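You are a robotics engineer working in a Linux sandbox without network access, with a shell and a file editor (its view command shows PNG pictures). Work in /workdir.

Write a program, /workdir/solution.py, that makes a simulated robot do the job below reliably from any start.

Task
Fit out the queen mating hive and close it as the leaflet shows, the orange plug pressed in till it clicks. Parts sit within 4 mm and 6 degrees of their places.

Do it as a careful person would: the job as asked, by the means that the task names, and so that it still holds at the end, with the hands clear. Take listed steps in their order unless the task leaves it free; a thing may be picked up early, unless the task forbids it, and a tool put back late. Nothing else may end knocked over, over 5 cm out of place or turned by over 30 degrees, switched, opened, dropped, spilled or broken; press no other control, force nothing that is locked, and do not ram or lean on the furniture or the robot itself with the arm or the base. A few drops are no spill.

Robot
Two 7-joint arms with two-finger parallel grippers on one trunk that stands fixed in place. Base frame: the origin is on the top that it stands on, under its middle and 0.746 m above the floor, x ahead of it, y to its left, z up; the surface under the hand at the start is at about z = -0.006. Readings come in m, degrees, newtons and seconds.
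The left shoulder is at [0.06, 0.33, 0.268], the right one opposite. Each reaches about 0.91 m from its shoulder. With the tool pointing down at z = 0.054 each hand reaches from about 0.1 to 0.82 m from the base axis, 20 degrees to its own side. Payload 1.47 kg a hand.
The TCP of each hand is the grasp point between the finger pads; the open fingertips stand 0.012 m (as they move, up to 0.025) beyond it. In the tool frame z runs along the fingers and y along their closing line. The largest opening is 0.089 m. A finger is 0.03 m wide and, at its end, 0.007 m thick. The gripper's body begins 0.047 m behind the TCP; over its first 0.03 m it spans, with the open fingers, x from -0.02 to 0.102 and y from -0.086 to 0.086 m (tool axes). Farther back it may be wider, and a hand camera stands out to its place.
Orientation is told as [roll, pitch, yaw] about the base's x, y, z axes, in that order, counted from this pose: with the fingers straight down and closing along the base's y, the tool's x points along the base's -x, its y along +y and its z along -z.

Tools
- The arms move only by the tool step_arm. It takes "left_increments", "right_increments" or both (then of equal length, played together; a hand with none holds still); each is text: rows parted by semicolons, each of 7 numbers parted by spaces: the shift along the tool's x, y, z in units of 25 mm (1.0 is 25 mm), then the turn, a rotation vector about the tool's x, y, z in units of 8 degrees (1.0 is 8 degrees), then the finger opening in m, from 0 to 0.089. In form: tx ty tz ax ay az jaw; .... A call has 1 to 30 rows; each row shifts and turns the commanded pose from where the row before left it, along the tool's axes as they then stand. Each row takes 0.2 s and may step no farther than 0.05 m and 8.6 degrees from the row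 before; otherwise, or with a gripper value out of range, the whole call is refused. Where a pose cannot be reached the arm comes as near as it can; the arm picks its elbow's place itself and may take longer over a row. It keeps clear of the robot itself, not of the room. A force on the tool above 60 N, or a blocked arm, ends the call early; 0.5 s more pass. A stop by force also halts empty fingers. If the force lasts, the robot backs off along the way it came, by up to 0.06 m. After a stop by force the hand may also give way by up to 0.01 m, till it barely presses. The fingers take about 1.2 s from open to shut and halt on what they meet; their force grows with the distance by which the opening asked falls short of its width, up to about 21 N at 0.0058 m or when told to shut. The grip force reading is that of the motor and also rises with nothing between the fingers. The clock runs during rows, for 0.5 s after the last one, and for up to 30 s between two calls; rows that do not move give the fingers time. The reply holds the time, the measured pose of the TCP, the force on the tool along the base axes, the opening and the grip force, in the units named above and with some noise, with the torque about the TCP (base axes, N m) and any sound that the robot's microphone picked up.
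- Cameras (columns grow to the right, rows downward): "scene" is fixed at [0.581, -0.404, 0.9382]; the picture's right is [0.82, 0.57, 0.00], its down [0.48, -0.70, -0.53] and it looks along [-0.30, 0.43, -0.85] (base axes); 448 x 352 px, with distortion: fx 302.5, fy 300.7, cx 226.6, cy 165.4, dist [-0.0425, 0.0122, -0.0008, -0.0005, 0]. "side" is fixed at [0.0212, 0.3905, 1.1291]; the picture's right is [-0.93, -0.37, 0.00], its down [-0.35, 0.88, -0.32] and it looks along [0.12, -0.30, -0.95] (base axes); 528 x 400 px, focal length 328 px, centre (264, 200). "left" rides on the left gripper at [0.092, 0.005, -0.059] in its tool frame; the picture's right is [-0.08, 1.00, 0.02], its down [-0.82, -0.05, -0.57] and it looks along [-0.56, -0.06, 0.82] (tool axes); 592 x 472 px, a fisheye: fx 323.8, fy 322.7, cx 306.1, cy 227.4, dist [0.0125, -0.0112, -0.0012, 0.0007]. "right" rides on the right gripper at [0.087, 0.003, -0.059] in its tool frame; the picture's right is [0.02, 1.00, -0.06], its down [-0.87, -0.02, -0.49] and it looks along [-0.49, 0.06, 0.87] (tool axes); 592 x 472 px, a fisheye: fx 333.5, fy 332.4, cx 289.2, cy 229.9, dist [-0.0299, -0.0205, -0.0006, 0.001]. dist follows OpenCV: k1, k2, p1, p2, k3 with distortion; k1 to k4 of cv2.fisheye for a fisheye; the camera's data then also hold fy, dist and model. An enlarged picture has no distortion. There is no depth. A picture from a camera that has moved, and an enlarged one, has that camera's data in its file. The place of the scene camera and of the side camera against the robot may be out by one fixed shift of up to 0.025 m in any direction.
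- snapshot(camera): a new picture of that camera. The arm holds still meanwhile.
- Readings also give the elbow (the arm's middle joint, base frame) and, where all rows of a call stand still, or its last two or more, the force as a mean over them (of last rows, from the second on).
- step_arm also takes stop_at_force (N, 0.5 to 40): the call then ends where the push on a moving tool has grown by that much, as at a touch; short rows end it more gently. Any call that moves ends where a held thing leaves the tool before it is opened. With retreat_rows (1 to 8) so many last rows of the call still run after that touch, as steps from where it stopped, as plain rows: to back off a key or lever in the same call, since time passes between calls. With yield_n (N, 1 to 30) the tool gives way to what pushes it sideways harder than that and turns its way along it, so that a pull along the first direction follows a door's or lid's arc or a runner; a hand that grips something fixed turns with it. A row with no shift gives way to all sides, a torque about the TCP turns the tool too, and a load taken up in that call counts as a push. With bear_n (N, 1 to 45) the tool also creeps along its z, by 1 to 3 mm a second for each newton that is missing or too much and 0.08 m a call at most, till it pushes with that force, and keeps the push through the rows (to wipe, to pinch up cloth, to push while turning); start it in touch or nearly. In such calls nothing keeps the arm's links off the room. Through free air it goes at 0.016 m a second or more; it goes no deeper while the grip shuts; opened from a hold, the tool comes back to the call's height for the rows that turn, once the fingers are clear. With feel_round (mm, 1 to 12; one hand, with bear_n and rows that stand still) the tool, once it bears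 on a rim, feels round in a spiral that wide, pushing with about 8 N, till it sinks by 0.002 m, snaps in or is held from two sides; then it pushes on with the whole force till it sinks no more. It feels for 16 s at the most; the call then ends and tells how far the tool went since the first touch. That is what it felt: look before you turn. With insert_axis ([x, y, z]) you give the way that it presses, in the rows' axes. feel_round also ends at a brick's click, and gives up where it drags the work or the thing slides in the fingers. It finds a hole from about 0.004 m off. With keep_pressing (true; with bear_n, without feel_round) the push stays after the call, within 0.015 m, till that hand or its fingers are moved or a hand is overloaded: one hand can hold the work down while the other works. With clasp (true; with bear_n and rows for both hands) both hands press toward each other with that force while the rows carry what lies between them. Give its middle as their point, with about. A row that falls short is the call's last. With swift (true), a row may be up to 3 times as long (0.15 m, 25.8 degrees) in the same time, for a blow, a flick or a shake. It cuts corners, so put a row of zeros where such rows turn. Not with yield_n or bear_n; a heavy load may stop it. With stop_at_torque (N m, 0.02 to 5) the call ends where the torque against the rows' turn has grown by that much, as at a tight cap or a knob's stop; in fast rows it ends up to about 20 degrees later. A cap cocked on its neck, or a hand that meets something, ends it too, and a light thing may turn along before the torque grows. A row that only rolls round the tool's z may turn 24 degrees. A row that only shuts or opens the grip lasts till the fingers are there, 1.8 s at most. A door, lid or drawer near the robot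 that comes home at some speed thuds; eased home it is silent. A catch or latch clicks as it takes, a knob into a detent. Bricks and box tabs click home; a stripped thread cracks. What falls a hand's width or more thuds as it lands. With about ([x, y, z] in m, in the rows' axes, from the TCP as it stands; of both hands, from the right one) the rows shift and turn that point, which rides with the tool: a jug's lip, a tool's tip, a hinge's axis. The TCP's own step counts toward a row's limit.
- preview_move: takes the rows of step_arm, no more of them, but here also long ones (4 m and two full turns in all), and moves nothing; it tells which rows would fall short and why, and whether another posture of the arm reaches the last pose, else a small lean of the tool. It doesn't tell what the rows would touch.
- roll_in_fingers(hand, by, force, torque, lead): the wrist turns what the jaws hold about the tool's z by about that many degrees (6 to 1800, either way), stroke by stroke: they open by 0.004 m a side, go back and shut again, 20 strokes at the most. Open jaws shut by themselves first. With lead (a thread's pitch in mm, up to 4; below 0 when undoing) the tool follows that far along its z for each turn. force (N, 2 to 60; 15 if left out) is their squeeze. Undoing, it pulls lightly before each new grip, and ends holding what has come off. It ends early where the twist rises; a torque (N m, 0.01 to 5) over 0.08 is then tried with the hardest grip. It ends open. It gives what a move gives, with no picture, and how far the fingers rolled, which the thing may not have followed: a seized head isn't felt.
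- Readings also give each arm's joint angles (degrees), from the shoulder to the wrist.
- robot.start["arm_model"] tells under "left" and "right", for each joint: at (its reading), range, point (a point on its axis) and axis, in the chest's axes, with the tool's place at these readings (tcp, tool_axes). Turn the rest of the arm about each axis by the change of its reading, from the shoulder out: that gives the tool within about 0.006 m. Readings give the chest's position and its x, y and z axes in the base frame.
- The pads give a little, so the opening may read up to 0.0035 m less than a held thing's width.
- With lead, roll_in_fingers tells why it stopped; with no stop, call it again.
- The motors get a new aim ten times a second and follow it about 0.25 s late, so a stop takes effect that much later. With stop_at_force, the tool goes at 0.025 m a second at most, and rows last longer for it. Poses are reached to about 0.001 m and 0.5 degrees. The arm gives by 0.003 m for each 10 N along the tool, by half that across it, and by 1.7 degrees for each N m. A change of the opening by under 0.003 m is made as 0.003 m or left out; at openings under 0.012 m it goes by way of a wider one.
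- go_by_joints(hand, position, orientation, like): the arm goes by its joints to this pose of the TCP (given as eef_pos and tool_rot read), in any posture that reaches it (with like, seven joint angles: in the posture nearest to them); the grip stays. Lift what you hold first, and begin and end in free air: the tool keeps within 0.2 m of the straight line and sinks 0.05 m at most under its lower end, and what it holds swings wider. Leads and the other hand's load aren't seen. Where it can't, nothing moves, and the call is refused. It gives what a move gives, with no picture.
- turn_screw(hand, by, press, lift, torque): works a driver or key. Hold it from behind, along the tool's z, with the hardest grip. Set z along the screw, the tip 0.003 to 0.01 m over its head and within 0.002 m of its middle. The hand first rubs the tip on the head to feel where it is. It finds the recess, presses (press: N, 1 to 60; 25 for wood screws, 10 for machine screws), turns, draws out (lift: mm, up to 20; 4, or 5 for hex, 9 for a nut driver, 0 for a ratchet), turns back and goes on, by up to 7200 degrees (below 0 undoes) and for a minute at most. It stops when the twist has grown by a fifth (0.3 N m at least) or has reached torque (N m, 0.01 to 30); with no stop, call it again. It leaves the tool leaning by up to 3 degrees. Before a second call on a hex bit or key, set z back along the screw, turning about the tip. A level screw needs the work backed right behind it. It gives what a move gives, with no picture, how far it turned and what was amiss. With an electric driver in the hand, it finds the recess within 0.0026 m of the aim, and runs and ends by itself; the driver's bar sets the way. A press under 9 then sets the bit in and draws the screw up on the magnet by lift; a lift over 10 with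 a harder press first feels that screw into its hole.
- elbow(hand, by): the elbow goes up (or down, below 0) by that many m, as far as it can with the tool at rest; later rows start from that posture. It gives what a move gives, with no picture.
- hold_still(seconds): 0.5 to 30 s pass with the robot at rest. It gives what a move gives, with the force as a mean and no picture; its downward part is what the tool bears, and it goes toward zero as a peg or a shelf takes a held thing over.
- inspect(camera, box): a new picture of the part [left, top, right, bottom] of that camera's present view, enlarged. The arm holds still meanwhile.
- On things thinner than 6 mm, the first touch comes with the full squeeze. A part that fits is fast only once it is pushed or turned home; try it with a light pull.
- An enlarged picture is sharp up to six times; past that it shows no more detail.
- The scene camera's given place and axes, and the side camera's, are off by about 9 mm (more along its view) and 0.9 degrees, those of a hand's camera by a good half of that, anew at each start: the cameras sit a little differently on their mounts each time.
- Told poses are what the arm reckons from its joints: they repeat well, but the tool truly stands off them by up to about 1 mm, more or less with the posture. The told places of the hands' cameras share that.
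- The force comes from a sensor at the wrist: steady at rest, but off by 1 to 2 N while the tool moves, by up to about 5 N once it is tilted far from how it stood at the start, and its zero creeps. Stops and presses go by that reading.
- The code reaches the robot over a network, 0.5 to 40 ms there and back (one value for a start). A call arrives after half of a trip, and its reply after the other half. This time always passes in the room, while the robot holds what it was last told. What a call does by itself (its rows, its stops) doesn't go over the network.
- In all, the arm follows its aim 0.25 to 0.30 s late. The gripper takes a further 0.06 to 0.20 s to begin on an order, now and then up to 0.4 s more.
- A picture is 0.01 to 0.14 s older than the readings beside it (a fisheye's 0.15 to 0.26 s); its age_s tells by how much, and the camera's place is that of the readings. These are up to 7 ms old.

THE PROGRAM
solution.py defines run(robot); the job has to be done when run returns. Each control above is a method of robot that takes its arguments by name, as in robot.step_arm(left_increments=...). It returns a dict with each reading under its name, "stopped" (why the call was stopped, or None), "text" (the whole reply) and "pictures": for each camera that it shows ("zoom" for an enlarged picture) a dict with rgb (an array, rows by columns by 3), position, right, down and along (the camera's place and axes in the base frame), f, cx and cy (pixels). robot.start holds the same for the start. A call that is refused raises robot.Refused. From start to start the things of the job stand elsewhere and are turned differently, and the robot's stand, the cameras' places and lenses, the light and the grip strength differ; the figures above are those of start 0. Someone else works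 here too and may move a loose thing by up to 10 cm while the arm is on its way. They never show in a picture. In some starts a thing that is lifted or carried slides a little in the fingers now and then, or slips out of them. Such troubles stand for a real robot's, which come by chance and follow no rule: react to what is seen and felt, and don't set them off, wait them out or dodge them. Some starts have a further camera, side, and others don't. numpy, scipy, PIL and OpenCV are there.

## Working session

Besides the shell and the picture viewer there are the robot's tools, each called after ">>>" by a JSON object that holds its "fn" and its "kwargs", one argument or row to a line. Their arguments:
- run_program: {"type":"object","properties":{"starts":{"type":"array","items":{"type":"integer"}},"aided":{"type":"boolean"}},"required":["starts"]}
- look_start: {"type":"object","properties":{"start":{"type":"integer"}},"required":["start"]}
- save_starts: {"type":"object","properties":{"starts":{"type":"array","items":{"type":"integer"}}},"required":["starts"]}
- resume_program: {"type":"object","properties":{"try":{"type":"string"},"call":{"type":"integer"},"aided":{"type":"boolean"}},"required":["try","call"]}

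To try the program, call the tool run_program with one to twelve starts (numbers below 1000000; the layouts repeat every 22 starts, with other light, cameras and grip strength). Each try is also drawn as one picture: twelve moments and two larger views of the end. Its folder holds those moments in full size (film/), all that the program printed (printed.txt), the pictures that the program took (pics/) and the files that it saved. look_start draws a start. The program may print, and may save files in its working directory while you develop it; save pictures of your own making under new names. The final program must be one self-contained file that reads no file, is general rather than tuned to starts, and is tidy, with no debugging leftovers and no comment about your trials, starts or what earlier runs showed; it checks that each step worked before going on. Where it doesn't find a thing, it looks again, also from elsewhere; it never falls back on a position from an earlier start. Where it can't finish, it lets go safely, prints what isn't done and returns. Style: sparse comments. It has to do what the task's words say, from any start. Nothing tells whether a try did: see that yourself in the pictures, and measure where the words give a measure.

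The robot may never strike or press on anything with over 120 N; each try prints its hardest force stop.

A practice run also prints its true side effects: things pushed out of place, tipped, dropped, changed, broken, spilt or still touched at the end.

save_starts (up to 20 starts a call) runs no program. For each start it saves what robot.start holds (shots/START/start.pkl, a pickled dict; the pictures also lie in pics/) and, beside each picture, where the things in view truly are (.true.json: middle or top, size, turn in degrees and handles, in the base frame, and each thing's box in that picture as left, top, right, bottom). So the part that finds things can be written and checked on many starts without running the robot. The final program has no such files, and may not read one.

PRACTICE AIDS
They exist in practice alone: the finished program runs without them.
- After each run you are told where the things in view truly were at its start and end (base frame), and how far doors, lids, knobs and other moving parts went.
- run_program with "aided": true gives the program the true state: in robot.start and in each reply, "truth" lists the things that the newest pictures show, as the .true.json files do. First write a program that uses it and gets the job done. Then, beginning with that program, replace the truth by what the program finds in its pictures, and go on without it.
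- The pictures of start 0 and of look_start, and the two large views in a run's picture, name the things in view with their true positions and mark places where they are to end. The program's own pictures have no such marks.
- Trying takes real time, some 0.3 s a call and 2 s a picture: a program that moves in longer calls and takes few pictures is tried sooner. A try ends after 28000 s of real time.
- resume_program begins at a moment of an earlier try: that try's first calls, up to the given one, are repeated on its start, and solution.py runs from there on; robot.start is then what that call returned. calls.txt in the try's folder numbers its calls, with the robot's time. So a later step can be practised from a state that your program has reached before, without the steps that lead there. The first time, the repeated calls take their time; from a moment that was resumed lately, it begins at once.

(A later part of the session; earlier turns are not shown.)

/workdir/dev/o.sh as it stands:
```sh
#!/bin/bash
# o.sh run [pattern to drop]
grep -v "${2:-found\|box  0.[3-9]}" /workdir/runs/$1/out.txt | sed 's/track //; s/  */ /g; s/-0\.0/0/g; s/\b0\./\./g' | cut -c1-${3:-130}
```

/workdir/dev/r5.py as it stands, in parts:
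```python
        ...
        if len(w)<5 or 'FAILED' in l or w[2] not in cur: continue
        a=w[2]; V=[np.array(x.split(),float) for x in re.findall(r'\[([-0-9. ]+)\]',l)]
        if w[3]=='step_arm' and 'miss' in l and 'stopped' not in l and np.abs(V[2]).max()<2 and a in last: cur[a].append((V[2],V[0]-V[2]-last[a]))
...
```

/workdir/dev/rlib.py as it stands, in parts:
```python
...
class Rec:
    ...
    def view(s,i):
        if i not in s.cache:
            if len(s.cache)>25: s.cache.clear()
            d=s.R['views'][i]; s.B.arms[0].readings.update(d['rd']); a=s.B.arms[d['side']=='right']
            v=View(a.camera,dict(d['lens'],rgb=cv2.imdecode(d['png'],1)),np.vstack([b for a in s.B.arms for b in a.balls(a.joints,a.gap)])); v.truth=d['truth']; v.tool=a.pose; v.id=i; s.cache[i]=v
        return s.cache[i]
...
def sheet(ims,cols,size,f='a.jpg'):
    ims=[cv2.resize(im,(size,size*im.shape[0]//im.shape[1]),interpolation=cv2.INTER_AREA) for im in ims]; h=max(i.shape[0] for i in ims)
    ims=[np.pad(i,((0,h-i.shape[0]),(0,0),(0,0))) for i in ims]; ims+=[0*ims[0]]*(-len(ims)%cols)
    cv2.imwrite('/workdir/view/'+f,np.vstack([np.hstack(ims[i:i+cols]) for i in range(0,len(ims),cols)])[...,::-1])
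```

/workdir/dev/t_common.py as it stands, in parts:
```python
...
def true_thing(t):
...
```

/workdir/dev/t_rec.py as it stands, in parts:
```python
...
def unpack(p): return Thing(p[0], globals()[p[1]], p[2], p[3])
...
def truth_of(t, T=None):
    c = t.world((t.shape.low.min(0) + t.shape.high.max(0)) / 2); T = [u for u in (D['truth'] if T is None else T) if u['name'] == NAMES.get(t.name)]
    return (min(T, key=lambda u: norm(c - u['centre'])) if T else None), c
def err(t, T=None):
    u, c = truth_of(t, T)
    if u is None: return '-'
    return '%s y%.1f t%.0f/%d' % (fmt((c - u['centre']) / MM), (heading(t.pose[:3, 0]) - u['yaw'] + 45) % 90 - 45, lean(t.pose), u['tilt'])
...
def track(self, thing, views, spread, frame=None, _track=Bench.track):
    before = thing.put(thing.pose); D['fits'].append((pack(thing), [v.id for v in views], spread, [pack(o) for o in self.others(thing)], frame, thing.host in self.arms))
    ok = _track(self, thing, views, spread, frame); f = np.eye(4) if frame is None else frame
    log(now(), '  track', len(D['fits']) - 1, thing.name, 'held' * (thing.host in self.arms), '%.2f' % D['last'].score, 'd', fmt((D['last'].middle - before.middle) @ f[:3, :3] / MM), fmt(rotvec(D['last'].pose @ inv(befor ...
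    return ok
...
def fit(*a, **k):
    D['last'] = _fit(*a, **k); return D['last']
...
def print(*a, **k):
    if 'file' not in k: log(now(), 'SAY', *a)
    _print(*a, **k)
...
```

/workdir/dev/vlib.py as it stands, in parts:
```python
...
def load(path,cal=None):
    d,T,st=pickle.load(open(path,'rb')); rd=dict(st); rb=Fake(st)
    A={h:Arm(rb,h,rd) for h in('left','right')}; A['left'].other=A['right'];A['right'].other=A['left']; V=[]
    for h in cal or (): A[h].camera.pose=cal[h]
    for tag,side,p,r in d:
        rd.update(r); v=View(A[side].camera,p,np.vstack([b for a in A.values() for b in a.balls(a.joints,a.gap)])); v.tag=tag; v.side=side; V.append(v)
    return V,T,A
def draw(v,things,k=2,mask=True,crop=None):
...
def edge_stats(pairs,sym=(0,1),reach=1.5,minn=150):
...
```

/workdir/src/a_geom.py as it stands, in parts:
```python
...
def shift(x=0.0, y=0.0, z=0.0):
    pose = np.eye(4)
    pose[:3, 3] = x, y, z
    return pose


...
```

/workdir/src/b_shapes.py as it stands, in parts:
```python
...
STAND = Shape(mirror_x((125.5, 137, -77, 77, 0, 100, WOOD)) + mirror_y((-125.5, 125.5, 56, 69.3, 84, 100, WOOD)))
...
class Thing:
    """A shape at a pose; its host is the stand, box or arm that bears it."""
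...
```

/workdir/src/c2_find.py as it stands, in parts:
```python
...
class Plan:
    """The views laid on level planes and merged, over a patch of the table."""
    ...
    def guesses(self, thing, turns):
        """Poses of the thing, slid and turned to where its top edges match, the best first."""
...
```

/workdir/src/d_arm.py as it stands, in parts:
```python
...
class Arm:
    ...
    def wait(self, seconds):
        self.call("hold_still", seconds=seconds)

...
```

>>> {"fn": "run_program", "kwargs": {
  "starts": [44,45,46,49,50,51,52,62],
  "aided": true
}}

```text
start 44: the program ran to its end; ended at 1355 s after 928 calls; force stops 0; side effects: none; picture: runs/024_start44/film.png
truly, at the start (base frame, m): blue hive box middle [0.348, 0.046, 0.057], turned -175.0 degrees; comb frame middle [0.43, -0.218, 0.058], turned 74.0 degrees; comb frame middle [0.417, -0.265, 0.058], turned 74.0 degrees; comb frame middle [0.404, -0.313, 0.058], turned 74.0 degrees; comb frame middle [0.39, -0.361, 0.058], turned -93.0 degrees; wire queen excluder middle [0.443, -0.173, 0.055], turned -106.0 degrees; white syrup feeder middle [0.021, -0.202, 0.046], turned 87.0 degrees; cork float middle [0.234, -0.27, 0.043], turned 162.0 degrees; cork float middle [0.091, 0.03, 0.043], turned 145.0 degrees; crown board middle [0.204, 0.497, 0.009], turned 151.0 degrees; narrow feeder lid middle [0.301, 0.321, 0.009], turned 116.0 degrees; hive roof middle [0.518, 0.447, 0.036], turned -120.0 degrees; orange queen cell plug middle [0.39, 0.201, 0.003], turned -92.0 degrees; frame stand middle [0.417, -0.264, 0.042], turned -106.0 degrees; plug block middle [0.285, 0.185, 0.012], turned -98.0 degrees; leaflet middle [0.665, -0.087, 0.131], turned -91.0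 degrees
truly, at the end (base frame, m): blue hive box middle [0.348, 0.047, 0.057], turned -174.0 degrees; comb frame middle [0.403, 0.037, 0.063], turned -174.0 degrees; comb frame middle [0.437, 0.04, 0.063], turned -174.0 degrees; comb frame middle [0.367, 0.034, 0.063], turned -174.0 degrees; comb frame middle [0.333, 0.03, 0.063], turned 6.0 degrees; wire queen excluder middle [0.307, 0.029, 0.06], turned -174.0 degrees; white syrup feeder middle [0.275, 0.025, 0.059], turned 5.0 degrees; cork float middle [0.279, -0.003, 0.06], turned -85.0 degrees; cork float middle [0.275, 0.054, 0.06], turned -175.0 degrees; crown board middle [0.385, 0.036, 0.129], turned -174.0 degrees; narrow feeder lid middle [0.272, 0.025, 0.129], turned -174.0 degrees; hive roof middle [0.518, 0.447, 0.036], turned -120.0 degrees; orange queen cell plug middle [0.385, 0.036, 0.117], turned -63.0 degrees; plug block middle [0.285, 0.185, 0.012], turned -98.0 degrees
excluder: the excluder is jammed in the stand
excluder: the excluder is not where it was
frame: the frame does not go in
frame: the frame is not where it was
roof: the roof is not where it was
roof: the roof is not where it was
roof: the roof is not where it was
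roof: the roof is not where it was
Stopped: the roof could not be put in its place. Not done: roof.

start 45: the program ran to its end; ended at 1014 s after 411 calls; force stops 0; side effects: none; picture: runs/024_start45/film.png
truly, at the start (base frame, m): blue hive box middle [0.346, -0.07, 0.059], turned -2.0 degrees; comb frame middle [0.387, -0.376, 0.062], turned 87.0 degrees; comb frame middle [0.386, -0.426, 0.062], turned -105.0 degrees; comb frame middle [0.384, -0.476, 0.062], turned 88.0 degrees; comb frame middle [0.382, -0.525, 0.062], turned -101.0 degrees; wire queen excluder middle [0.389, -0.329, 0.059], turned -92.0 degrees; white syrup feeder middle [0.546, -0.232, 0.048], turned 173.0 degrees; cork float middle [0.305, -0.218, 0.044], turned 66.0 degrees; cork float middle [0.182, -0.185, 0.044], turned -35.0 degrees; crown board middle [0.354, 0.4, 0.009], turned 109.0 degrees; narrow feeder lid middle [0.285, 0.21, 0.009], turned 0.0 degrees; hive roof middle [0.482, 0.173, 0.037], turned 179.0 degrees; orange queen cell plug middle [0.543, -0.092, 0.002], turned 20.0 degrees; plug block middle [0.29, 0.078, 0.014], turned -72.0 degrees; frame stand middle [0.385, -0.425, 0.045], turned -92.0 degrees
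truly, at the end (base frame, m): blue hive box middle [0.346, -0.07, 0.059], turned -2.0 degrees; comb frame middle [0.391, -0.378, 0.062], turned 88.0 degrees; comb frame middle [0.39, -0.427, 0.062], turned -104.0 degrees; comb frame middle [0.389, -0.477, 0.062], turned 89.0 degrees; comb frame middle [0.388, -0.527, 0.062], turned -101.0 degrees; wire queen excluder middle [0.392, -0.331, 0.065], turned -90.0 degrees; white syrup feeder middle [0.426, -0.057, 0.06], turned -1.0 degrees; cork float middle [0.425, -0.028, 0.062], turned -90.0 degrees; cork float middle [0.427, -0.087, 0.062], turned 179.0 degrees; crown board middle [0.354, 0.4, 0.009], turned 109.0 degrees; narrow feeder lid middle [0.285, 0.21, 0.009], turned 0.0 degrees; hive roof middle [0.482, 0.173, 0.037], turned 179.0 degrees; orange queen cell plug middle [0.543, -0.092, 0.002], turned 20.0 degrees; frame stand middle [0.39, -0.426, 0.045], turned -91.0 degrees; leaflet middle [0.712, -0.119, 0.124], turned -95.0 degrees
excluder: the excluder is jammed in the stand
excluder: the excluder is not where it was
excluder: the excluder is jammed in the stand
excluder: the left arm has no clear way
Stopped: the excluder could not be put in its place. Not done: excluder, frame, frame, frame, frame, lid, crown board, plug, roof.

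start 46: the program ran to its end; ended at 294 s after 185 calls; force stops 0; side effects: none; picture: runs/024_start46/film.png
truly, at the start (base frame, m): blue hive box middle [0.342, 0.028, 0.059], turned -94.0 degrees; comb frame middle [0.541, 0.396, 0.063], turned -148.0 degrees; comb frame middle [0.589, 0.409, 0.063], turned -165.0 degrees; comb frame middle [0.636, 0.422, 0.063], turned 19.0 degrees; comb frame middle [0.684, 0.435, 0.063], turned -165.0 degrees; wire queen excluder middle [0.477, 0.381, 0.06], turned -170.0 degrees; white syrup feeder middle [0.221, -0.201, 0.049], turned 8.0 degrees; cork float middle [0.537, 0.063, 0.045], turned -150.0 degrees; cork float middle [0.181, -0.075, 0.045], turned -63.0 degrees; crown board middle [0.231, 0.334, 0.014], turned -8.0 degrees; narrow feeder lid middle [0.124, 0.147, 0.014], turned -8.0 degrees; hive roof middle [0.454, -0.3, 0.039], turned -106.0 degrees; orange queen cell plug middle [0.195, 0.04, 0.008], turned 100.0 degrees; leaflet middle [0.708, 0.0, 0.135], turned -91.0 degrees; plug block middle [0.241, 0.192, 0.019], turned 83.0 degrees; frame stand middle [0.588, 0.409, 0.05], turned 15.0 degrees
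truly, at the end (base frame, m): blue hive box middle [0.342, 0.028, 0.059], turned -94.0 degrees; comb frame middle [0.541, 0.396, 0.063], turned -148.0 degrees; comb frame middle [0.589, 0.409, 0.063], turned -165.0 degrees; comb frame middle [0.636, 0.422, 0.063], turned 19.0 degrees; comb frame middle [0.684, 0.435, 0.063], turned -165.0 degrees; wire queen excluder middle [0.477, 0.381, 0.06], turned -170.0 degrees; white syrup feeder middle [0.352, -0.044, 0.06], turned -94.0 degrees; cork float middle [0.38, -0.044, 0.061], turned 86.0 degrees; cork float middle [0.326, -0.04, 0.061], turned 176.0 degrees; crown board middle [0.231, 0.334, 0.014], turned -8.0 degrees; narrow feeder lid middle [0.124, 0.147, 0.014], turned -8.0 degrees; hive roof middle [0.454, -0.3, 0.039], turned -106.0 degrees; orange queen cell plug middle [0.195, 0.04, 0.008], turned 100.0 degrees; plug block middle [0.241, 0.192, 0.019], turned 83.0 degrees; leaflet middle [0.708, 0.0, 0.135], turned -91.0 degrees
excluder: no grip brings the excluder to its place
excluder: no grip brings the excluder to its place
excluder: no grip brings the excluder to its place
excluder: no grip brings the excluder to its place
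excluder: no grip brings the excluder to its place
excluder: no grip brings the excluder to its place
excluder: no grip brings the excluder to its place
Stopped: the excluder could not be put in its place. Not done: excluder, frame, frame, frame, frame, lid, crown board, plug, roof.

start 49: the program ran to its end; ended at 1206 s after 517 calls; force stops 0; side effects: none; picture: runs/024_start49/film.png
truly, at the start (base frame, m): blue hive box middle [0.433, 0.032, 0.064], turned -178.0 degrees; comb frame middle [0.357, -0.174, 0.065], turned 92.0 degrees; comb frame middle [0.359, -0.224, 0.065], turned 92.0 degrees; comb frame middle [0.361, -0.275, 0.065], turned 92.0 degrees; comb frame middle [0.362, -0.325, 0.065], turned 92.0 degrees; wire queen excluder middle [0.356, -0.126, 0.062], turned -88.0 degrees; white syrup feeder middle [0.139, 0.111, 0.053], turned -4.0 degrees; cork float middle [0.244, -0.007, 0.049], turned -135.0 degrees; cork float middle [0.169, -0.38, 0.049], turned 109.0 degrees; crown board middle [0.212, 0.518, 0.015], turned -127.0 degrees; narrow feeder lid middle [0.345, 0.357, 0.015], turned -96.0 degrees; hive roof middle [0.521, 0.345, 0.042], turned -93.0 degrees; orange queen cell plug middle [0.388, 0.26, 0.008], turned -86.0 degrees; plug block middle [0.3, 0.257, 0.018], turned -90.0 degrees; frame stand middle [0.359, -0.223, 0.051], turned -88.0 degrees
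truly, at the end (base frame, m): blue hive box middle [0.433, 0.032, 0.064], turned -178.0 degrees; comb frame middle [0.348, -0.177, 0.062], turned 97.0 degrees; comb frame middle [0.354, -0.227, 0.062], turned 97.0 degrees; comb frame middle [0.36, -0.277, 0.062], turned 97.0 degrees; comb frame middle [0.366, -0.327, 0.062], turned 97.0 degrees; wire queen excluder middle [0.342, -0.127, 0.07], turned -81.0 degrees; white syrup feeder middle [0.357, 0.015, 0.065], turned 2.0 degrees; cork float middle [0.356, 0.044, 0.067], turned 2.0 degrees; cork float middle [0.36, -0.015, 0.067], turned -178.0 degrees; crown board middle [0.212, 0.518, 0.015], turned -127.0 degrees; narrow feeder lid middle [0.345, 0.357, 0.015], turned -96.0 degrees; hive roof middle [0.521, 0.345, 0.042], turned -93.0 degrees; orange queen cell plug middle [0.388, 0.26, 0.008], turned -86.0 degrees; frame stand middle [0.354, -0.226, 0.051], turned -83.0 degrees; plug block middle [0.3, 0.257, 0.018], turned -90.0 degrees; leaflet middle [0.738, 0.067, 0.142], turned -96.0 degrees
excluder: the excluder is jammed in the stand
excluder: the excluder is jammed in the stand
excluder: the excluder is jammed in the stand
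excluder: the excluder is jammed in the stand
Stopped: the excluder could not be put in its place. Not done: excluder, frame, frame, frame, frame, lid, crown board, plug, roof.

start 50: the program ran to its end; ended at 525 s after 331 calls; force stops 0; side effects: none; picture: runs/024_start50/film.png
truly, at the start (base frame, m): blue hive box middle [0.354, -0.139, 0.06], turned 1.0 degrees; comb frame middle [0.386, -0.388, 0.057], turned 88.0 degrees; comb frame middle [0.384, -0.435, 0.057], turned 88.0 degrees; comb frame middle [0.383, -0.483, 0.057], turned 88.0 degrees; comb frame middle [0.38, -0.53, 0.057], turned 91.0 degrees; wire queen excluder middle [0.388, -0.343, 0.057], turned -92.0 degrees; white syrup feeder middle [0.529, -0.369, 0.049], turned 12.0 degrees; cork float middle [0.262, -0.378, 0.045], turned 24.0 degrees; cork float middle [0.121, -0.542, 0.045], turned 54.0 degrees; crown board middle [0.279, 0.275, 0.01], turned -86.0 degrees; narrow feeder lid middle [0.304, 0.088, 0.01], turned 8.0 degrees; hive roof middle [0.473, 0.181, 0.037], turned -98.0 degrees; orange queen cell plug middle [0.164, 0.206, 0.005], turned 103.0 degrees; frame stand middle [0.385, -0.434, 0.043], turned -92.0 degrees; leaflet middle [0.689, -0.134, 0.128], turned -93.0 degrees; plug block middle [0.229, 0.033, 0.015], turned -88.0 degrees
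truly, at the end (base frame, m): blue hive box middle [0.354, -0.139, 0.06], turned 1.0 degrees; comb frame middle [0.39, -0.393, 0.057], turned 86.0 degrees; comb frame middle [0.387, -0.441, 0.057], turned 86.0 degrees; comb frame middle [0.384, -0.488, 0.057], turned 86.0 degrees; comb frame middle [0.38, -0.535, 0.057], turned 89.0 degrees; wire queen excluder middle [0.394, -0.342, 0.058], turned -97.0 degrees; white syrup feeder middle [0.435, -0.12, 0.061], turned 2.0 degrees; cork float middle [0.435, -0.147, 0.063], turned 92.0 degrees; cork float middle [0.436, -0.091, 0.063], turned 91.0 degrees; crown board middle [0.279, 0.275, 0.01], turned -86.0 degrees; narrow feeder lid middle [0.304, 0.088, 0.01], turned 8.0 degrees; hive roof middle [0.473, 0.181, 0.037], turned -98.0 degrees; orange queen cell plug middle [0.164, 0.206, 0.005], turned 103.0 degrees; frame stand middle [0.387, -0.44, 0.043], turned -94.0 degrees; leaflet middle [0.689, -0.134, 0.128], turned -93.0 degrees
excluder: the excluder is jammed in the stand
excluder: the excluder is not where it was
excluder: the excluder is not where it was
excluder: the excluder is not where it was
Stopped: the excluder could not be put in its place. Not done: excluder, frame, frame, frame, frame, lid, crown board, plug, roof.

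start 51: the program ran to its end; ended at 915 s after 680 calls; force stops 0; side effects: hive excluder is still touched; picture: runs/024_start51/film.png
truly, at the start (base frame, m): blue hive box middle [0.369, -0.037, 0.049], turned -97.0 degrees; comb frame middle [0.42, -0.329, 0.049], turned -63.0 degrees; comb frame middle [0.44, -0.384, 0.049], turned -73.0 degrees; comb frame middle [0.455, -0.43, 0.049], turned -68.0 degrees; comb frame middle [0.471, -0.481, 0.049], turned -64.0 degrees; wire queen excluder middle [0.404, -0.284, 0.046], turned -71.0 degrees; white syrup feeder middle [0.141, -0.111, 0.039], turned -153.0 degrees; cork float middle [0.258, -0.396, 0.035], turned 43.0 degrees; cork float middle [0.133, -0.515, 0.035], turned 40.0 degrees; crown board middle [0.253, 0.36, 0.004], turned 11.0 degrees; narrow feeder lid middle [0.403, 0.165, 0.004], turned -91.0 degrees; hive roof middle [0.519, 0.326, 0.029], turned 76.0 degrees; orange queen cell plug middle [0.531, 0.054, 0.001], turned 133.0 degrees; frame stand middle [0.436, -0.376, 0.039], turned -71.0 degrees; plug block middle [0.28, 0.13, 0.009], turned -48.0 degrees; leaflet middle [0.716, -0.036, 0.13], turned -95.0 degrees
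truly, at the end (base frame, m): blue hive box middle [0.367, -0.037, 0.049], turned -98.0 degrees; comb frame middle [0.42, -0.329, 0.049], turned -63.0 degrees; comb frame middle [0.44, -0.384, 0.049], turned -73.0 degrees; comb frame middle [0.455, -0.43, 0.049], turned -68.0 degrees; comb frame middle [0.471, -0.481, 0.049], turned -64.0 degrees; wire queen excluder middle [0.371, -0.078, 0.211], turned -98.0 degrees; white syrup feeder middle [0.372, -0.11, 0.05], turned 82.0 degrees; cork float middle [0.347, -0.108, 0.051], turned -7.0 degrees; cork float middle [0.398, -0.114, 0.051], turned 77.0 degrees; crown board middle [0.253, 0.36, 0.004], turned 11.0 degrees; narrow feeder lid middle [0.403, 0.165, 0.004], turned -91.0 degrees; hive roof middle [0.519, 0.326, 0.029], turned 76.0 degrees; orange queen cell plug middle [0.531, 0.054, 0.001], turned 133.0 degrees; plug block middle [0.28, 0.13, 0.009], turned -48.0 degrees; frame stand middle [0.436, -0.376, 0.039], turned -71.0 degrees; leaflet middle [0.716, -0.036, 0.13], turned -95.0 degrees
excluder: the excluder does not go in
excluder: the excluder does not go in
excluder: the excluder does not go in
excluder: the excluder does not go in
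excluder: the excluder does not go in
excluder: the excluder does not go in
excluder: the excluder does not go in
Stopped: the excluder could not be put in its place. Not done: excluder, frame, frame, frame, frame, lid, crown board, plug, roof.

start 52: the program ran to its end; ended at 162 s after 90 calls; force stops 0; side effects: none; picture: runs/024_start52/film.png
truly, at the start (base frame, m): blue hive box middle [0.429, -0.199, 0.065], turned -30.0 degrees; comb frame middle [0.466, -0.461, 0.065], turned 93.0 degrees; comb frame middle [0.467, -0.509, 0.065], turned 91.0 degrees; comb frame middle [0.467, -0.557, 0.065], turned 91.0 degrees; comb frame middle [0.467, -0.613, 0.065], turned 96.0 degrees; wire queen excluder middle [0.465, -0.416, 0.062], turned -89.0 degrees; white syrup feeder middle [0.194, -0.457, 0.054], turned -13.0 degrees; cork float middle [0.419, -0.697, 0.05], turned -9.0 degrees; cork float middle [0.147, -0.565, 0.05], turned 19.0 degrees; crown board middle [0.305, 0.137, 0.016], turned -94.0 degrees; narrow feeder lid middle [0.131, 0.06, 0.015], turned -128.0 degrees; hive roof middle [0.497, 0.133, 0.043], turned -105.0 degrees; orange queen cell plug middle [0.191, -0.178, 0.011], turned 72.0 degrees; frame stand middle [0.467, -0.508, 0.049], turned -89.0 degrees; plug block middle [0.268, -0.038, 0.021], turned 41.0 degrees; leaflet middle [0.726, -0.179, 0.13], turned -85.0 degrees
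truly, at the end (base frame, m): blue hive box middle [0.429, -0.199, 0.065], turned -30.0 degrees; comb frame middle [0.466, -0.461, 0.065], turned 93.0 degrees; comb frame middle [0.467, -0.509, 0.065], turned 91.0 degrees; comb frame middle [0.467, -0.557, 0.065], turned 91.0 degrees; comb frame middle [0.467, -0.613, 0.065], turned 96.0 degrees; wire queen excluder middle [0.465, -0.416, 0.062], turned -89.0 degrees; white syrup feeder middle [0.194, -0.457, 0.054], turned -13.0 degrees; cork float middle [0.419, -0.697, 0.05], turned -9.0 degrees; cork float middle [0.147, -0.565, 0.05], turned 19.0 degrees; crown board middle [0.305, 0.137, 0.016], turned -94.0 degrees; narrow feeder lid middle [0.131, 0.06, 0.015], turned -128.0 degrees; hive roof middle [0.497, 0.133, 0.043], turned -105.0 degrees; orange queen cell plug middle [0.191, -0.178, 0.011], turned 72.0 degrees; frame stand middle [0.467, -0.508, 0.049], turned -89.0 degrees; leaflet middle [0.726, -0.179, 0.13], turned -85.0 degrees
feeder: no grip brings the feeder to its place
feeder: no grip brings the feeder to its place
feeder: no grip brings the feeder to its place
feeder: no grip brings the feeder to its place
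feeder: no grip brings the feeder to its place
feeder: no grip brings the feeder to its place
feeder: no grip brings the feeder to its place
Stopped: the feeder could not be put in its place. Not done: feeder, float, float, excluder, frame, frame, frame, frame, lid, crown board, plug, roof.

start 62: the program ran to its end; ended at 631 s after 357 calls; force stops 0; side effects: none; picture: runs/024_start62/film.png
truly, at the start (base frame, m): blue hive box middle [0.314, -0.146, 0.06], turned -97.0 degrees; comb frame middle [0.425, -0.407, 0.055], turned -91.0 degrees; comb frame middle [0.424, -0.456, 0.055], turned -91.0 degrees; comb frame middle [0.423, -0.505, 0.055], turned -91.0 degrees; comb frame middle [0.422, -0.554, 0.055], turned -91.0 degrees; wire queen excluder middle [0.427, -0.361, 0.058], turned -91.0 degrees; white syrup feeder middle [0.493, -0.221, 0.049], turned -117.0 degrees; cork float middle [0.253, -0.316, 0.046], turned -102.0 degrees; cork float middle [0.187, -0.424, 0.046], turned -103.0 degrees; crown board middle [0.203, 0.306, 0.012], turned -81.0 degrees; narrow feeder lid middle [0.499, -0.028, 0.012], turned -34.0 degrees; hive roof middle [0.575, 0.278, 0.038], turned 109.0 degrees; orange queen cell plug middle [0.495, 0.071, 0.005], turned -112.0 degrees; frame stand middle [0.424, -0.455, 0.046], turned -91.0 degrees; plug block middle [0.258, 0.077, 0.015], turned -71.0 degrees; leaflet middle [0.685, -0.194, 0.136], turned -98.0 degrees
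truly, at the end (base frame, m): blue hive box middle [0.314, -0.146, 0.06], turned -97.0 degrees; comb frame middle [0.434, -0.4, 0.055], turned -86.0 degrees; comb frame middle [0.437, -0.448, 0.055], turned -86.0 degrees; comb frame middle [0.44, -0.497, 0.055], turned -86.0 degrees; comb frame middle [0.444, -0.546, 0.055], turned -86.0 degrees; wire queen excluder middle [0.431, -0.358, 0.051], turned -66.0 degrees; white syrup feeder middle [0.321, -0.226, 0.062], turned -97.0 degrees; cork float middle [0.294, -0.223, 0.063], turned -96.0 degrees; cork float middle [0.353, -0.231, 0.063], turned -96.0 degrees; crown board middle [0.203, 0.306, 0.012], turned -81.0 degrees; narrow feeder lid middle [0.499, -0.028, 0.012], turned -34.0 degrees; hive roof middle [0.575, 0.278, 0.038], turned 109.0 degrees; orange queen cell plug middle [0.495, 0.071, 0.005], turned -112.0 degrees; frame stand middle [0.437, -0.448, 0.046], turned -86.0 degrees; leaflet middle [0.685, -0.194, 0.136], turned -98.0 degrees; plug block middle [0.258, 0.077, 0.015], turned -71.0 degrees
float: the float is not where it was
excluder: the excluder is jammed in the stand
excluder: the left arm has no clear way
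excluder: the left arm has no clear way
excluder: the left arm has no clear way
excluder: the left arm has no clear way
excluder: the left arm has no clear way
Stopped: the excluder could not be put in its place. Not done: excluder, frame, frame, frame, frame, lid, crown board, plug, roof.
```

```bash
cd /workdir; for s in 44 45 46 49 50 51 52 62; do echo "== $s"; grep -h "found\|scale" runs/024_start$s/out.txt | sed 's/found//; s/ t[0-9]*\/[0-9]*//; s/  */ /g; s/-0\.0/0/g; s/\b0\./\./g' | awk '{bad=0; n=split($0,a,/[][ ]+/); for(i=1;i<=n;i++) if (a[i]+0>2.5||a[i]+0<-2.5) bad=1; if(bad) printf "%s;",$0}'; echo; grep "NOT SEEN\|TWIST" runs/024_start$s/out.txt | sed 's/track //; s/  */ /g; s/-0\.0/0/g; s/\b0\./\./g; s/NOT SEEN//' | head -6; done
```

```text
== 44
scale 1.0157 level -5.8;
 362 #222 TWIST left 1.0 slants 0 0 lever 237
 508 #303 30 excluder .03 d [-5.1 -3.6 1.2] [1.5 -1.8 -.8] err [1.4 .6 8.5] y-37.6 t2/1 
 842 #547 73 frame .07 d [4.0 .6 -.5] [-.2 1.8 .2] err [4.1 11.8 2.6] y-14.3 t2/2 
 924 #604 78 frame held .22 d [-.6 .0 .0] [.0 .1 -.3] err [-2.5 .7 -.4] y0.2 t0/3 
1159 #781 120 roof .22 d [-.6 1.2 0] [.0 0 -1.0] err [.5 1.5 -.1] y-.8 t0/0 
1207 #817 122 roof .21 d [-.4 -.6 0] [.0 0 .4] err [.5 .3 -.1] y0.6 t0/0 
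== 45
scale 1.0512 level -6.6; stand .25 [.5 5.5 -.6] y0.1;
 464 #208 TWIST left -1.0 slants 30 0 lever 233
 572 #270 28 excluder .08 d [3.1 5.9 .1] [-2.3 1.0 -.1] err [4.4 -.6 2.4] y-19.6 t3/18 
 906 #344 TWIST right 1.0 slants 33 0 lever 110
== 46
 stand .20 [61.7 16.4 .1] y0.1; excluder .00 [225.5 64.7 -3.9] y5.1;
== 49

 592 #218 TWIST left 1.0 slants 1 0 lever 239
 869 #326 TWIST left 1.0 slants 2 0 lever 240
1037 #421 TWIST left 1.0 slants 3 0 lever 240
== 50
 58 #39 CALL FAILED go_by_joints was refused: it no way there; nothing moved; 64 #43 CALL FAILED go_by_joints was refused: it no way there; nothing moved; 73 #48 CALL FAILED go_by_joints was refused: it no way there; nothing moved; 86 #54 CALL FAILED go_by_joints was refused: it no way there; nothing moved;scale 1.0694 level -7.0;
 336 #207 TWIST left -1.0 slants 30 0 lever 234
 454 #275 28 excluder .10 d [-1.0 -3.6 -.3] [1.5 -.7 1.5] err [-1.2 -6.9 7.0] y-23.8 t1/18 
 489 #302 31 excluder .20 d [1.6 5.7 1.2] [1.7 1.0 2.9] err [0 -7.6 -2.4] y3.1 t5/18 
 524 #329 34 excluder .19 d [1.9 5.7 .5] [2.1 .7 2.5] err [.3 -6.9 -3.2] y2.8 t6/18 
== 51
scale .9423 level -10.3; stand .25 [6.2 1.0 .1] y-.2; plug .19 [.8 1.0 -3.1] y8.4; plug block .32 [-130.1 -266.2 -1.4] y-14.2;
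== 52
 plug .16 [-2.2 .4 -2.7] y-8.3;
== 62
scale 1.0387 level -5.1; float .14 [6.3 393.2 -1.2] y31.7; plug block .21 [256.9 -315.3 -.4] y43.1;
 250 #151 16 float .11 d [-2.1 6.3 .0] [.0 .0 -.7] err [-94.8 313.6 -18.2] y24.9 t0/0 
 516 #282 TWIST right 1.0 slants 30 20 lever 105
```

```bash
cd /workdir; cat > dev/tw.py <<'E'
import sys,re
# tw.py run from to: compact hold_still lines
out=[]
for l in open(f'/workdir/runs/{sys.argv[1]}/moves.txt'):
    w=l.split()
    if int(sys.argv[2])<=int(w[1][1:])<=int(sys.argv[3]) and w[3]=='hold_still':
        V=re.findall(r'\[([-0-9. ]+)\]',l); out.append('%s z%s F%s g%s T%s'%(w[2],V[0].split()[2],','.join('%.0f'%float(x) for x in V[1].split()),w[w.index('gap')+1],w[w.index('Tz')+1]))
print(' | '.join(out[::int(sys.argv[4])]))
E
python3 dev/tw.py 024_start44 245 300 1; echo; python3 dev/tw.py 024_start49 240 295 2; echo; python3 dev/tw.py 024_start45 225 268 2; echo;  python3 dev/tw.py 024_start50 225 272 2; echo; python3 dev/tw.py 024_start62 300 350 1; dev/o.sh 024_start49 | grep -A12 "STEP 3"
```

```text
l z160.7 F0,0,-0 g59.7 T0.00 | l z120.4 F0,0,-0 g20.3 T0.00 | l z119.4 F-2,0,-0 g10.4 T-0.46 | l z119.4 F-3,2,-0 g10.7 T-0.71 | l z119.4 F-3,1,-0 g11.6 T-0.76 | l z119.5 F-3,0,-0 g12.5 T-0.80 | l z119.5 F-3,0,0 g13.3 T-0.82 | l z119.5 F-2,-0,-0 g14.5 T-0.86 | l z119.4 F-3,-0,0 g15.1 T-0.89 | l z119.4 F-3,-0,0 g15.9 T-0.92 | l z119.4 F-3,-0,-0 g16.8 T-0.93 | l z119.6 F-3,0,0 g18.0 T-0.98 | l z119.6 F-4,0,0 g18.3 T-1.01 | l z119.5 F-3,0,0 g19.7 T-1.06 | l z119.5 F-3,-0,0 g20.3 T-1.10 | l z119.5 F-3,-0,0 g21.5 T-1.15 | l z119.5 F-3,-0,-0 g22.9 T-1.21 | l z119.5 F-3,0,-0 g23.5 T-1.27 | l z119.4 F-4,1,0 g24.9 T-1.32 | l z119.2 F-4,0,0 g26.1 T-1.36 | l z119.1 F-4,0,-0 g27.3 T-1.44 | l z119.4 F-4,1,1 g24.9 T-0.94

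l z172.9 F-1,-1,-1 g59.6 T0.00 | l z131.9 F-0,-0,-1 g10.8 T-0.49 | l z131.9 F-3,-2,-1 g12.0 T-0.72 | l z132.2 F-4,-2,-2 g14.0 T-0.74 | l z132.3 F-1,0,-1 g16.1 T-0.75 | l z132.3 F-4,-1,-1 g17.9 T-0.84 | l z131.9 F-4,-2,-1 g20.0 T-0.92 | l z131.8 F-3,-2,-1 g22.1 T-1.00 | l z131.8 F-4,-2,-0 g24.8 T-1.09 | l z131.8 F-4,-1,-1 g26.9 T-1.18 | l z132.0 F-4,-2,-1 g29.9 T-1.31

l z239.1 F-2,1,0 g60.1 T-0.05 | l z133.0 F-2,1,0 g19.9 T-0.05 | l z131.8 F-1,3,0 g11.5 T0.36 | l z131.9 F-0,3,0 g12.8 T0.48 | l z132.2 F0,4,0 g14.1 T0.52 | l z132.5 F1,3,0 g15.1 T0.51 | l z133.9 F1,4,2 g15.5 T0.47 | l z137.1 F1,4,4 g14.1 T0.32

l z166.9 F0,-0,0 g60.2 T0.01 | l z130.3 F3,0,2 g11.2 T0.22 | l z130.0 F2,1,2 g12.2 T0.53 | l z129.8 F3,2,2 g13.1 T0.55 | l z130.0 F3,2,1 g14.1 T0.58 | l z130.2 F4,2,2 g15.4 T0.59 | l z131.1 F3,4,3 g15.4 T0.54 | l z133.0 F5,2,4 g14.4 T0.39 | l z138.5 F4,4,9 g0.0 T0.01

r z310.1 F1,-2,-0 g60.0 T-0.15 | r z169.1 F1,-2,-1 g60.0 T-0.16 | r z131.7 F1,-2,-0 g19.9 T-0.18 | r z131.8 F1,-5,-0 g10.8 T-0.34 | r z131.6 F2,-1,-0 g10.8 T-0.37 | r z131.8 F2,-4,-0 g11.3 T-0.46 | r z132.0 F6,-2,-1 g11.3 T-0.50 | r z132.0 F5,-2,-0 g11.5 T-0.61 | r z132.2 F6,-1,-0 g11.5 T-0.60 | r z132.1 F6,-3,-1 g12.0 T-0.62 | r z132.8 F7,-3,-1 g12.5 T-0.65 | r z132.8 F8,-3,-1 g12.7 T-0.67 | r z133.1 F8,-2,-1 g13.2 T-0.64 | r z132.5 F5,-1,-1 g10.3 T-0.15 | r z132.2 F4,-2,-1 g10.3 T-0.12
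 293 #171 STEP 3 excluder
 293 #171 PLAN excluder left to box slant 1/0 drop 12 cost .8
 297 #174 24 excluder .67 d [-.4 .5 -.5] [.5 -.1 -.1] err [-1.2 1.3 -1.8] y-.1 t1/0 
 300 #177 25 excluder .61 d [-.2 -.5 0] [.0 .5 .1] err [-1.4 .8 -1.9] y-.1 t1/0 
 586 #214 SAY excluder: the excluder is jammed in the stand
 592 #218 TWIST left 1.0 slants 1 0 lever 239
 624 #239 26 excluder .68 d [0 .4 -1.0] [.3 -.1 -.1] err [-1.7 .4 -2.5] y0.1 t1/1 
 628 #242 27 excluder .60 d [.1 .2 .4] [.5 .2 -.1] err [-1.5 .6 -2.1] y0.0 t2/1 
 736 #295 PLAN excluder left to box slant 2/0 drop 12 cost .8
 742 #299 28 excluder .37 d [0 1.5 -.6] [.8 0 3.9] err [2.4 3.1 -2.7] y-.1 t3/1 
 744 #302 29 excluder .38 d [-2.5 -1.6 .2] [-.8 -1.6 -.1] err [-.1 1.5 -2.6] y-.2 t2/1 
 861 #322 SAY excluder: the excluder is jammed in the stand
 869 #326 TWIST left 1.0 slants 2 0 lever 240
```

```bash
cd /workdir; cd dev; cat > r6.py <<'E'
from rlib import *
ims=[]
for s in (46,45,51):
    r=Rec(f'024_start{s}'); n=pickle.load(open(r.path+'/state0.pkl','rb')); st=[unpack(p) for p in n['things'] if p[0]=='stand'][0]
    ids=[i for i,d in enumerate(r.R['views']) if d['n']<=n['n']][-3:]
    ims+=[draw(r.view(i),[st],2) for i in ids]
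sheet(ims,3,560)
E
python3 r6.py
```

```text
(no output)
```

View /workdir/view/a.jpg

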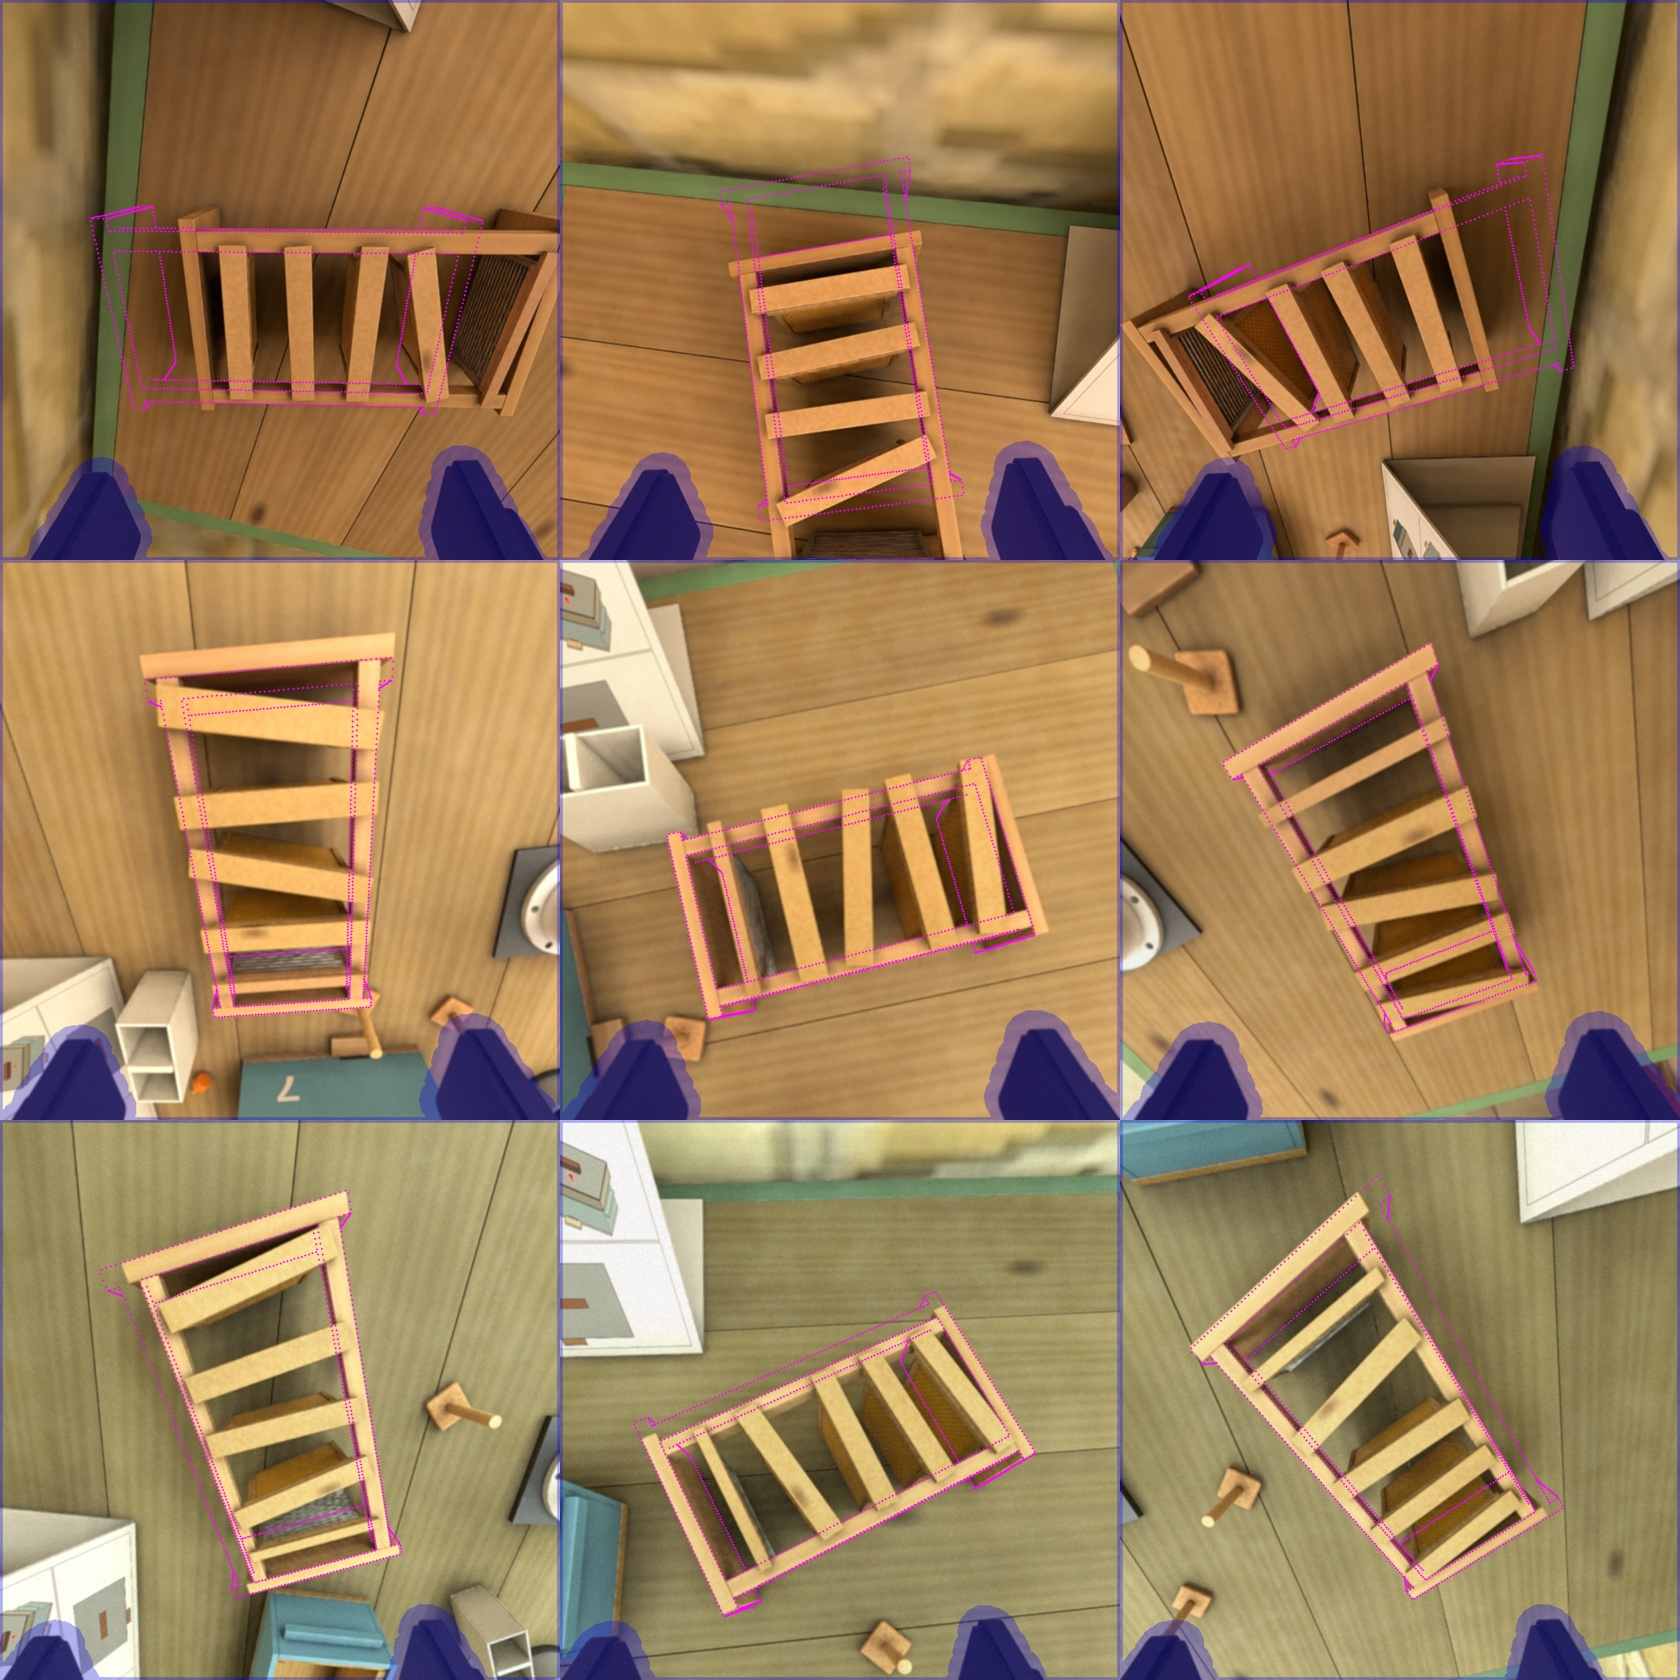

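```bash
cd /workdir/dev; cat >> rlib.py <<'E'
def surveys(pat='*'):
    for f in sorted(glob.glob(f'/workdir/runs/{pat}/state0.pkl')):
        try: r=Rec(f.split('/')[-2])
        except Exception: continue
        r.S=pickle.load(open(f,'rb')); r.name=f.split('/')[-2]; r.ids=[i for i,d in enumerate(r.R['views']) if d['n']<=r.S['n']]
        T={}
        for i in r.ids:
            for u in r.R['views'][i]['truth']: T[(u['name'],*np.round(u['centre'],2))]=u
        r.T=list(T.values()); r.things=[unpack(p) for p in r.S['things']]
        yield r
E
cat > r7.py <<'E'
from rlib import *
def pairs():
  for r in surveys():
    V=[r.view(i) for i in r.ids[-3:]]; st=[t for t in r.things if t.shape is STAND][0]; t0=time.time()
    plan=Plan(V,st.middle-.25,st.middle+.25,.002)
    F=[fit(Thing('stand',STAND,g),V,(7,7,0,0,0,3,4.5,4.5,4.5)) for g in itertools.islice(plan.guesses(Thing('stand',STAND,shift(z=r.B.level)),(-90,90)),5)]
    print(r.name,*['%.2f %s'%(f.score,err(f,r.T).split(' y')[0]) for f in F],'%.0fs'%(time.time()-t0))
    f=max(F,key=lambda f:f.score); tt=true_thing(truth_of(f,r.T)[0]); O=[true_thing(u) for u in r.T if 'comb' in u['name'] or 'excl' in u['name']]
    for v in V: yield tt,v,O
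edge_stats(pairs(),reach=4,minn=300)
E
python3 r7.py | sed 's/-0\.0/0/g; s/\b0\./\./g'
```

```text
018_start4 .54 [-.2 -.4 -.3] .26 [-3.1 -37.6 -.3] .31 [1.3 18.5 -.2] .31 [12.8 -1.4 -.2] .26 [3.3 44.7 -.3] 2s
019_start20 .51 [.2 .5 .2] .24 [2.6 -29.5 .1] .29 [-13.3 -.5 .1] .24 [-2.1 29.5 .2] .29 [13.6 1.6 .2] 2s
019_start9 .52 [-.3 .2 .1] .43 [-1.5 6.0 .0] .42 [.9 -5.2 .1] .23 [6.3 -30.0 .0] .23 [-8.2 36.7 .1] 2s
024_start44 .35 [-.3 -1.6 -.3] .19 [-8.1 -29.4 -.6] .20 [-12.9 2.4 .7] .21 [12.7 -4.9 .4] .13 [-122.0 32.6 0] 2s
024_start45 .39 [.3 -.3 -.7] .08 [60.7 68.7 -1.2] .08 [41.6 71.0 -1.2] .10 [-49.3 73.4 -.3] .22 [-13.3 .2 -.8] 2s
024_start46 .53 [-.6 -.4 .1] .45 [-6.1 -1.9 .1] .35 [-18.8 -5.3 .1] .13 [80.5 -52.0 -.1] .07 [151.7 88.7 -.1] 2s
024_start49 .46 [-.3 .3 -.5] .46 [-.3 .3 -.5] .12 [50.3 77.9 -1.2] .11 [66.7 78.3 -.9] .12 [46.5 92.4 -3.5] 2s
024_start50 .14 [42.3 60.5 -1.1] .15 [52.4 60.1 -1.9] .09 [54.1 -65.5 1.0] .13 [33.6 -64.7 -.9] .11 [46.1 46.6 2.3] 2s
024_start51 .41 [-.5 -1.3 .2] .20 [7.9 -26.2 .3] .19 [-24.1 68.1 .4] .19 [-21.0 59.0 .5] .19 [-33.9 97.2 .5] 2s
024_start52 .43 [-.4 -.1 -1.3] .13 [-48.0 61.6 .5] .14 [60.6 68.5 -1.4] .12 [-29.5 62.7 2.6] .14 [65.8 63.2 1.7] 2s
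024_start62 .53 [.3 -.7 -.5] .41 [.4 4.8 -.5] .11 [-65.6 67.7 .1] .13 [-54.3 66.5 -.2] .11 [-29.4 67.4 -1.2] 2s
x (56.0, 84.0) n 2372 d [ .07 -.59] str .75 res .98
x (56.0, 100.0) n 3220 d [02 -.56] str .84 res .81
x (69.3, 84.0) n 996 d [.05 .14] str .88 res .56
x (69.3, 100.0) n 4788 d [ .09 -.72] str .85 res .79
x (77.0, 100.0) n 383 d [01 -.57] str .78 res 1.25
y (125.5, .0) n 1074 d [ .1  05] str .71 res 1.05
y (125.5, 100.0) n 2603 d [ .05 -.41] str .90 res .74
y (137.0, 100.0) n 3280 d [-.12 -.25] str .88 res .71
z (125.5, 77.0) n 1579 d [ .28 -.12] str .71 res 1.49
z (137.0, 77.0) n 540 d [ .08 -.29] str .81 res 1.37
```

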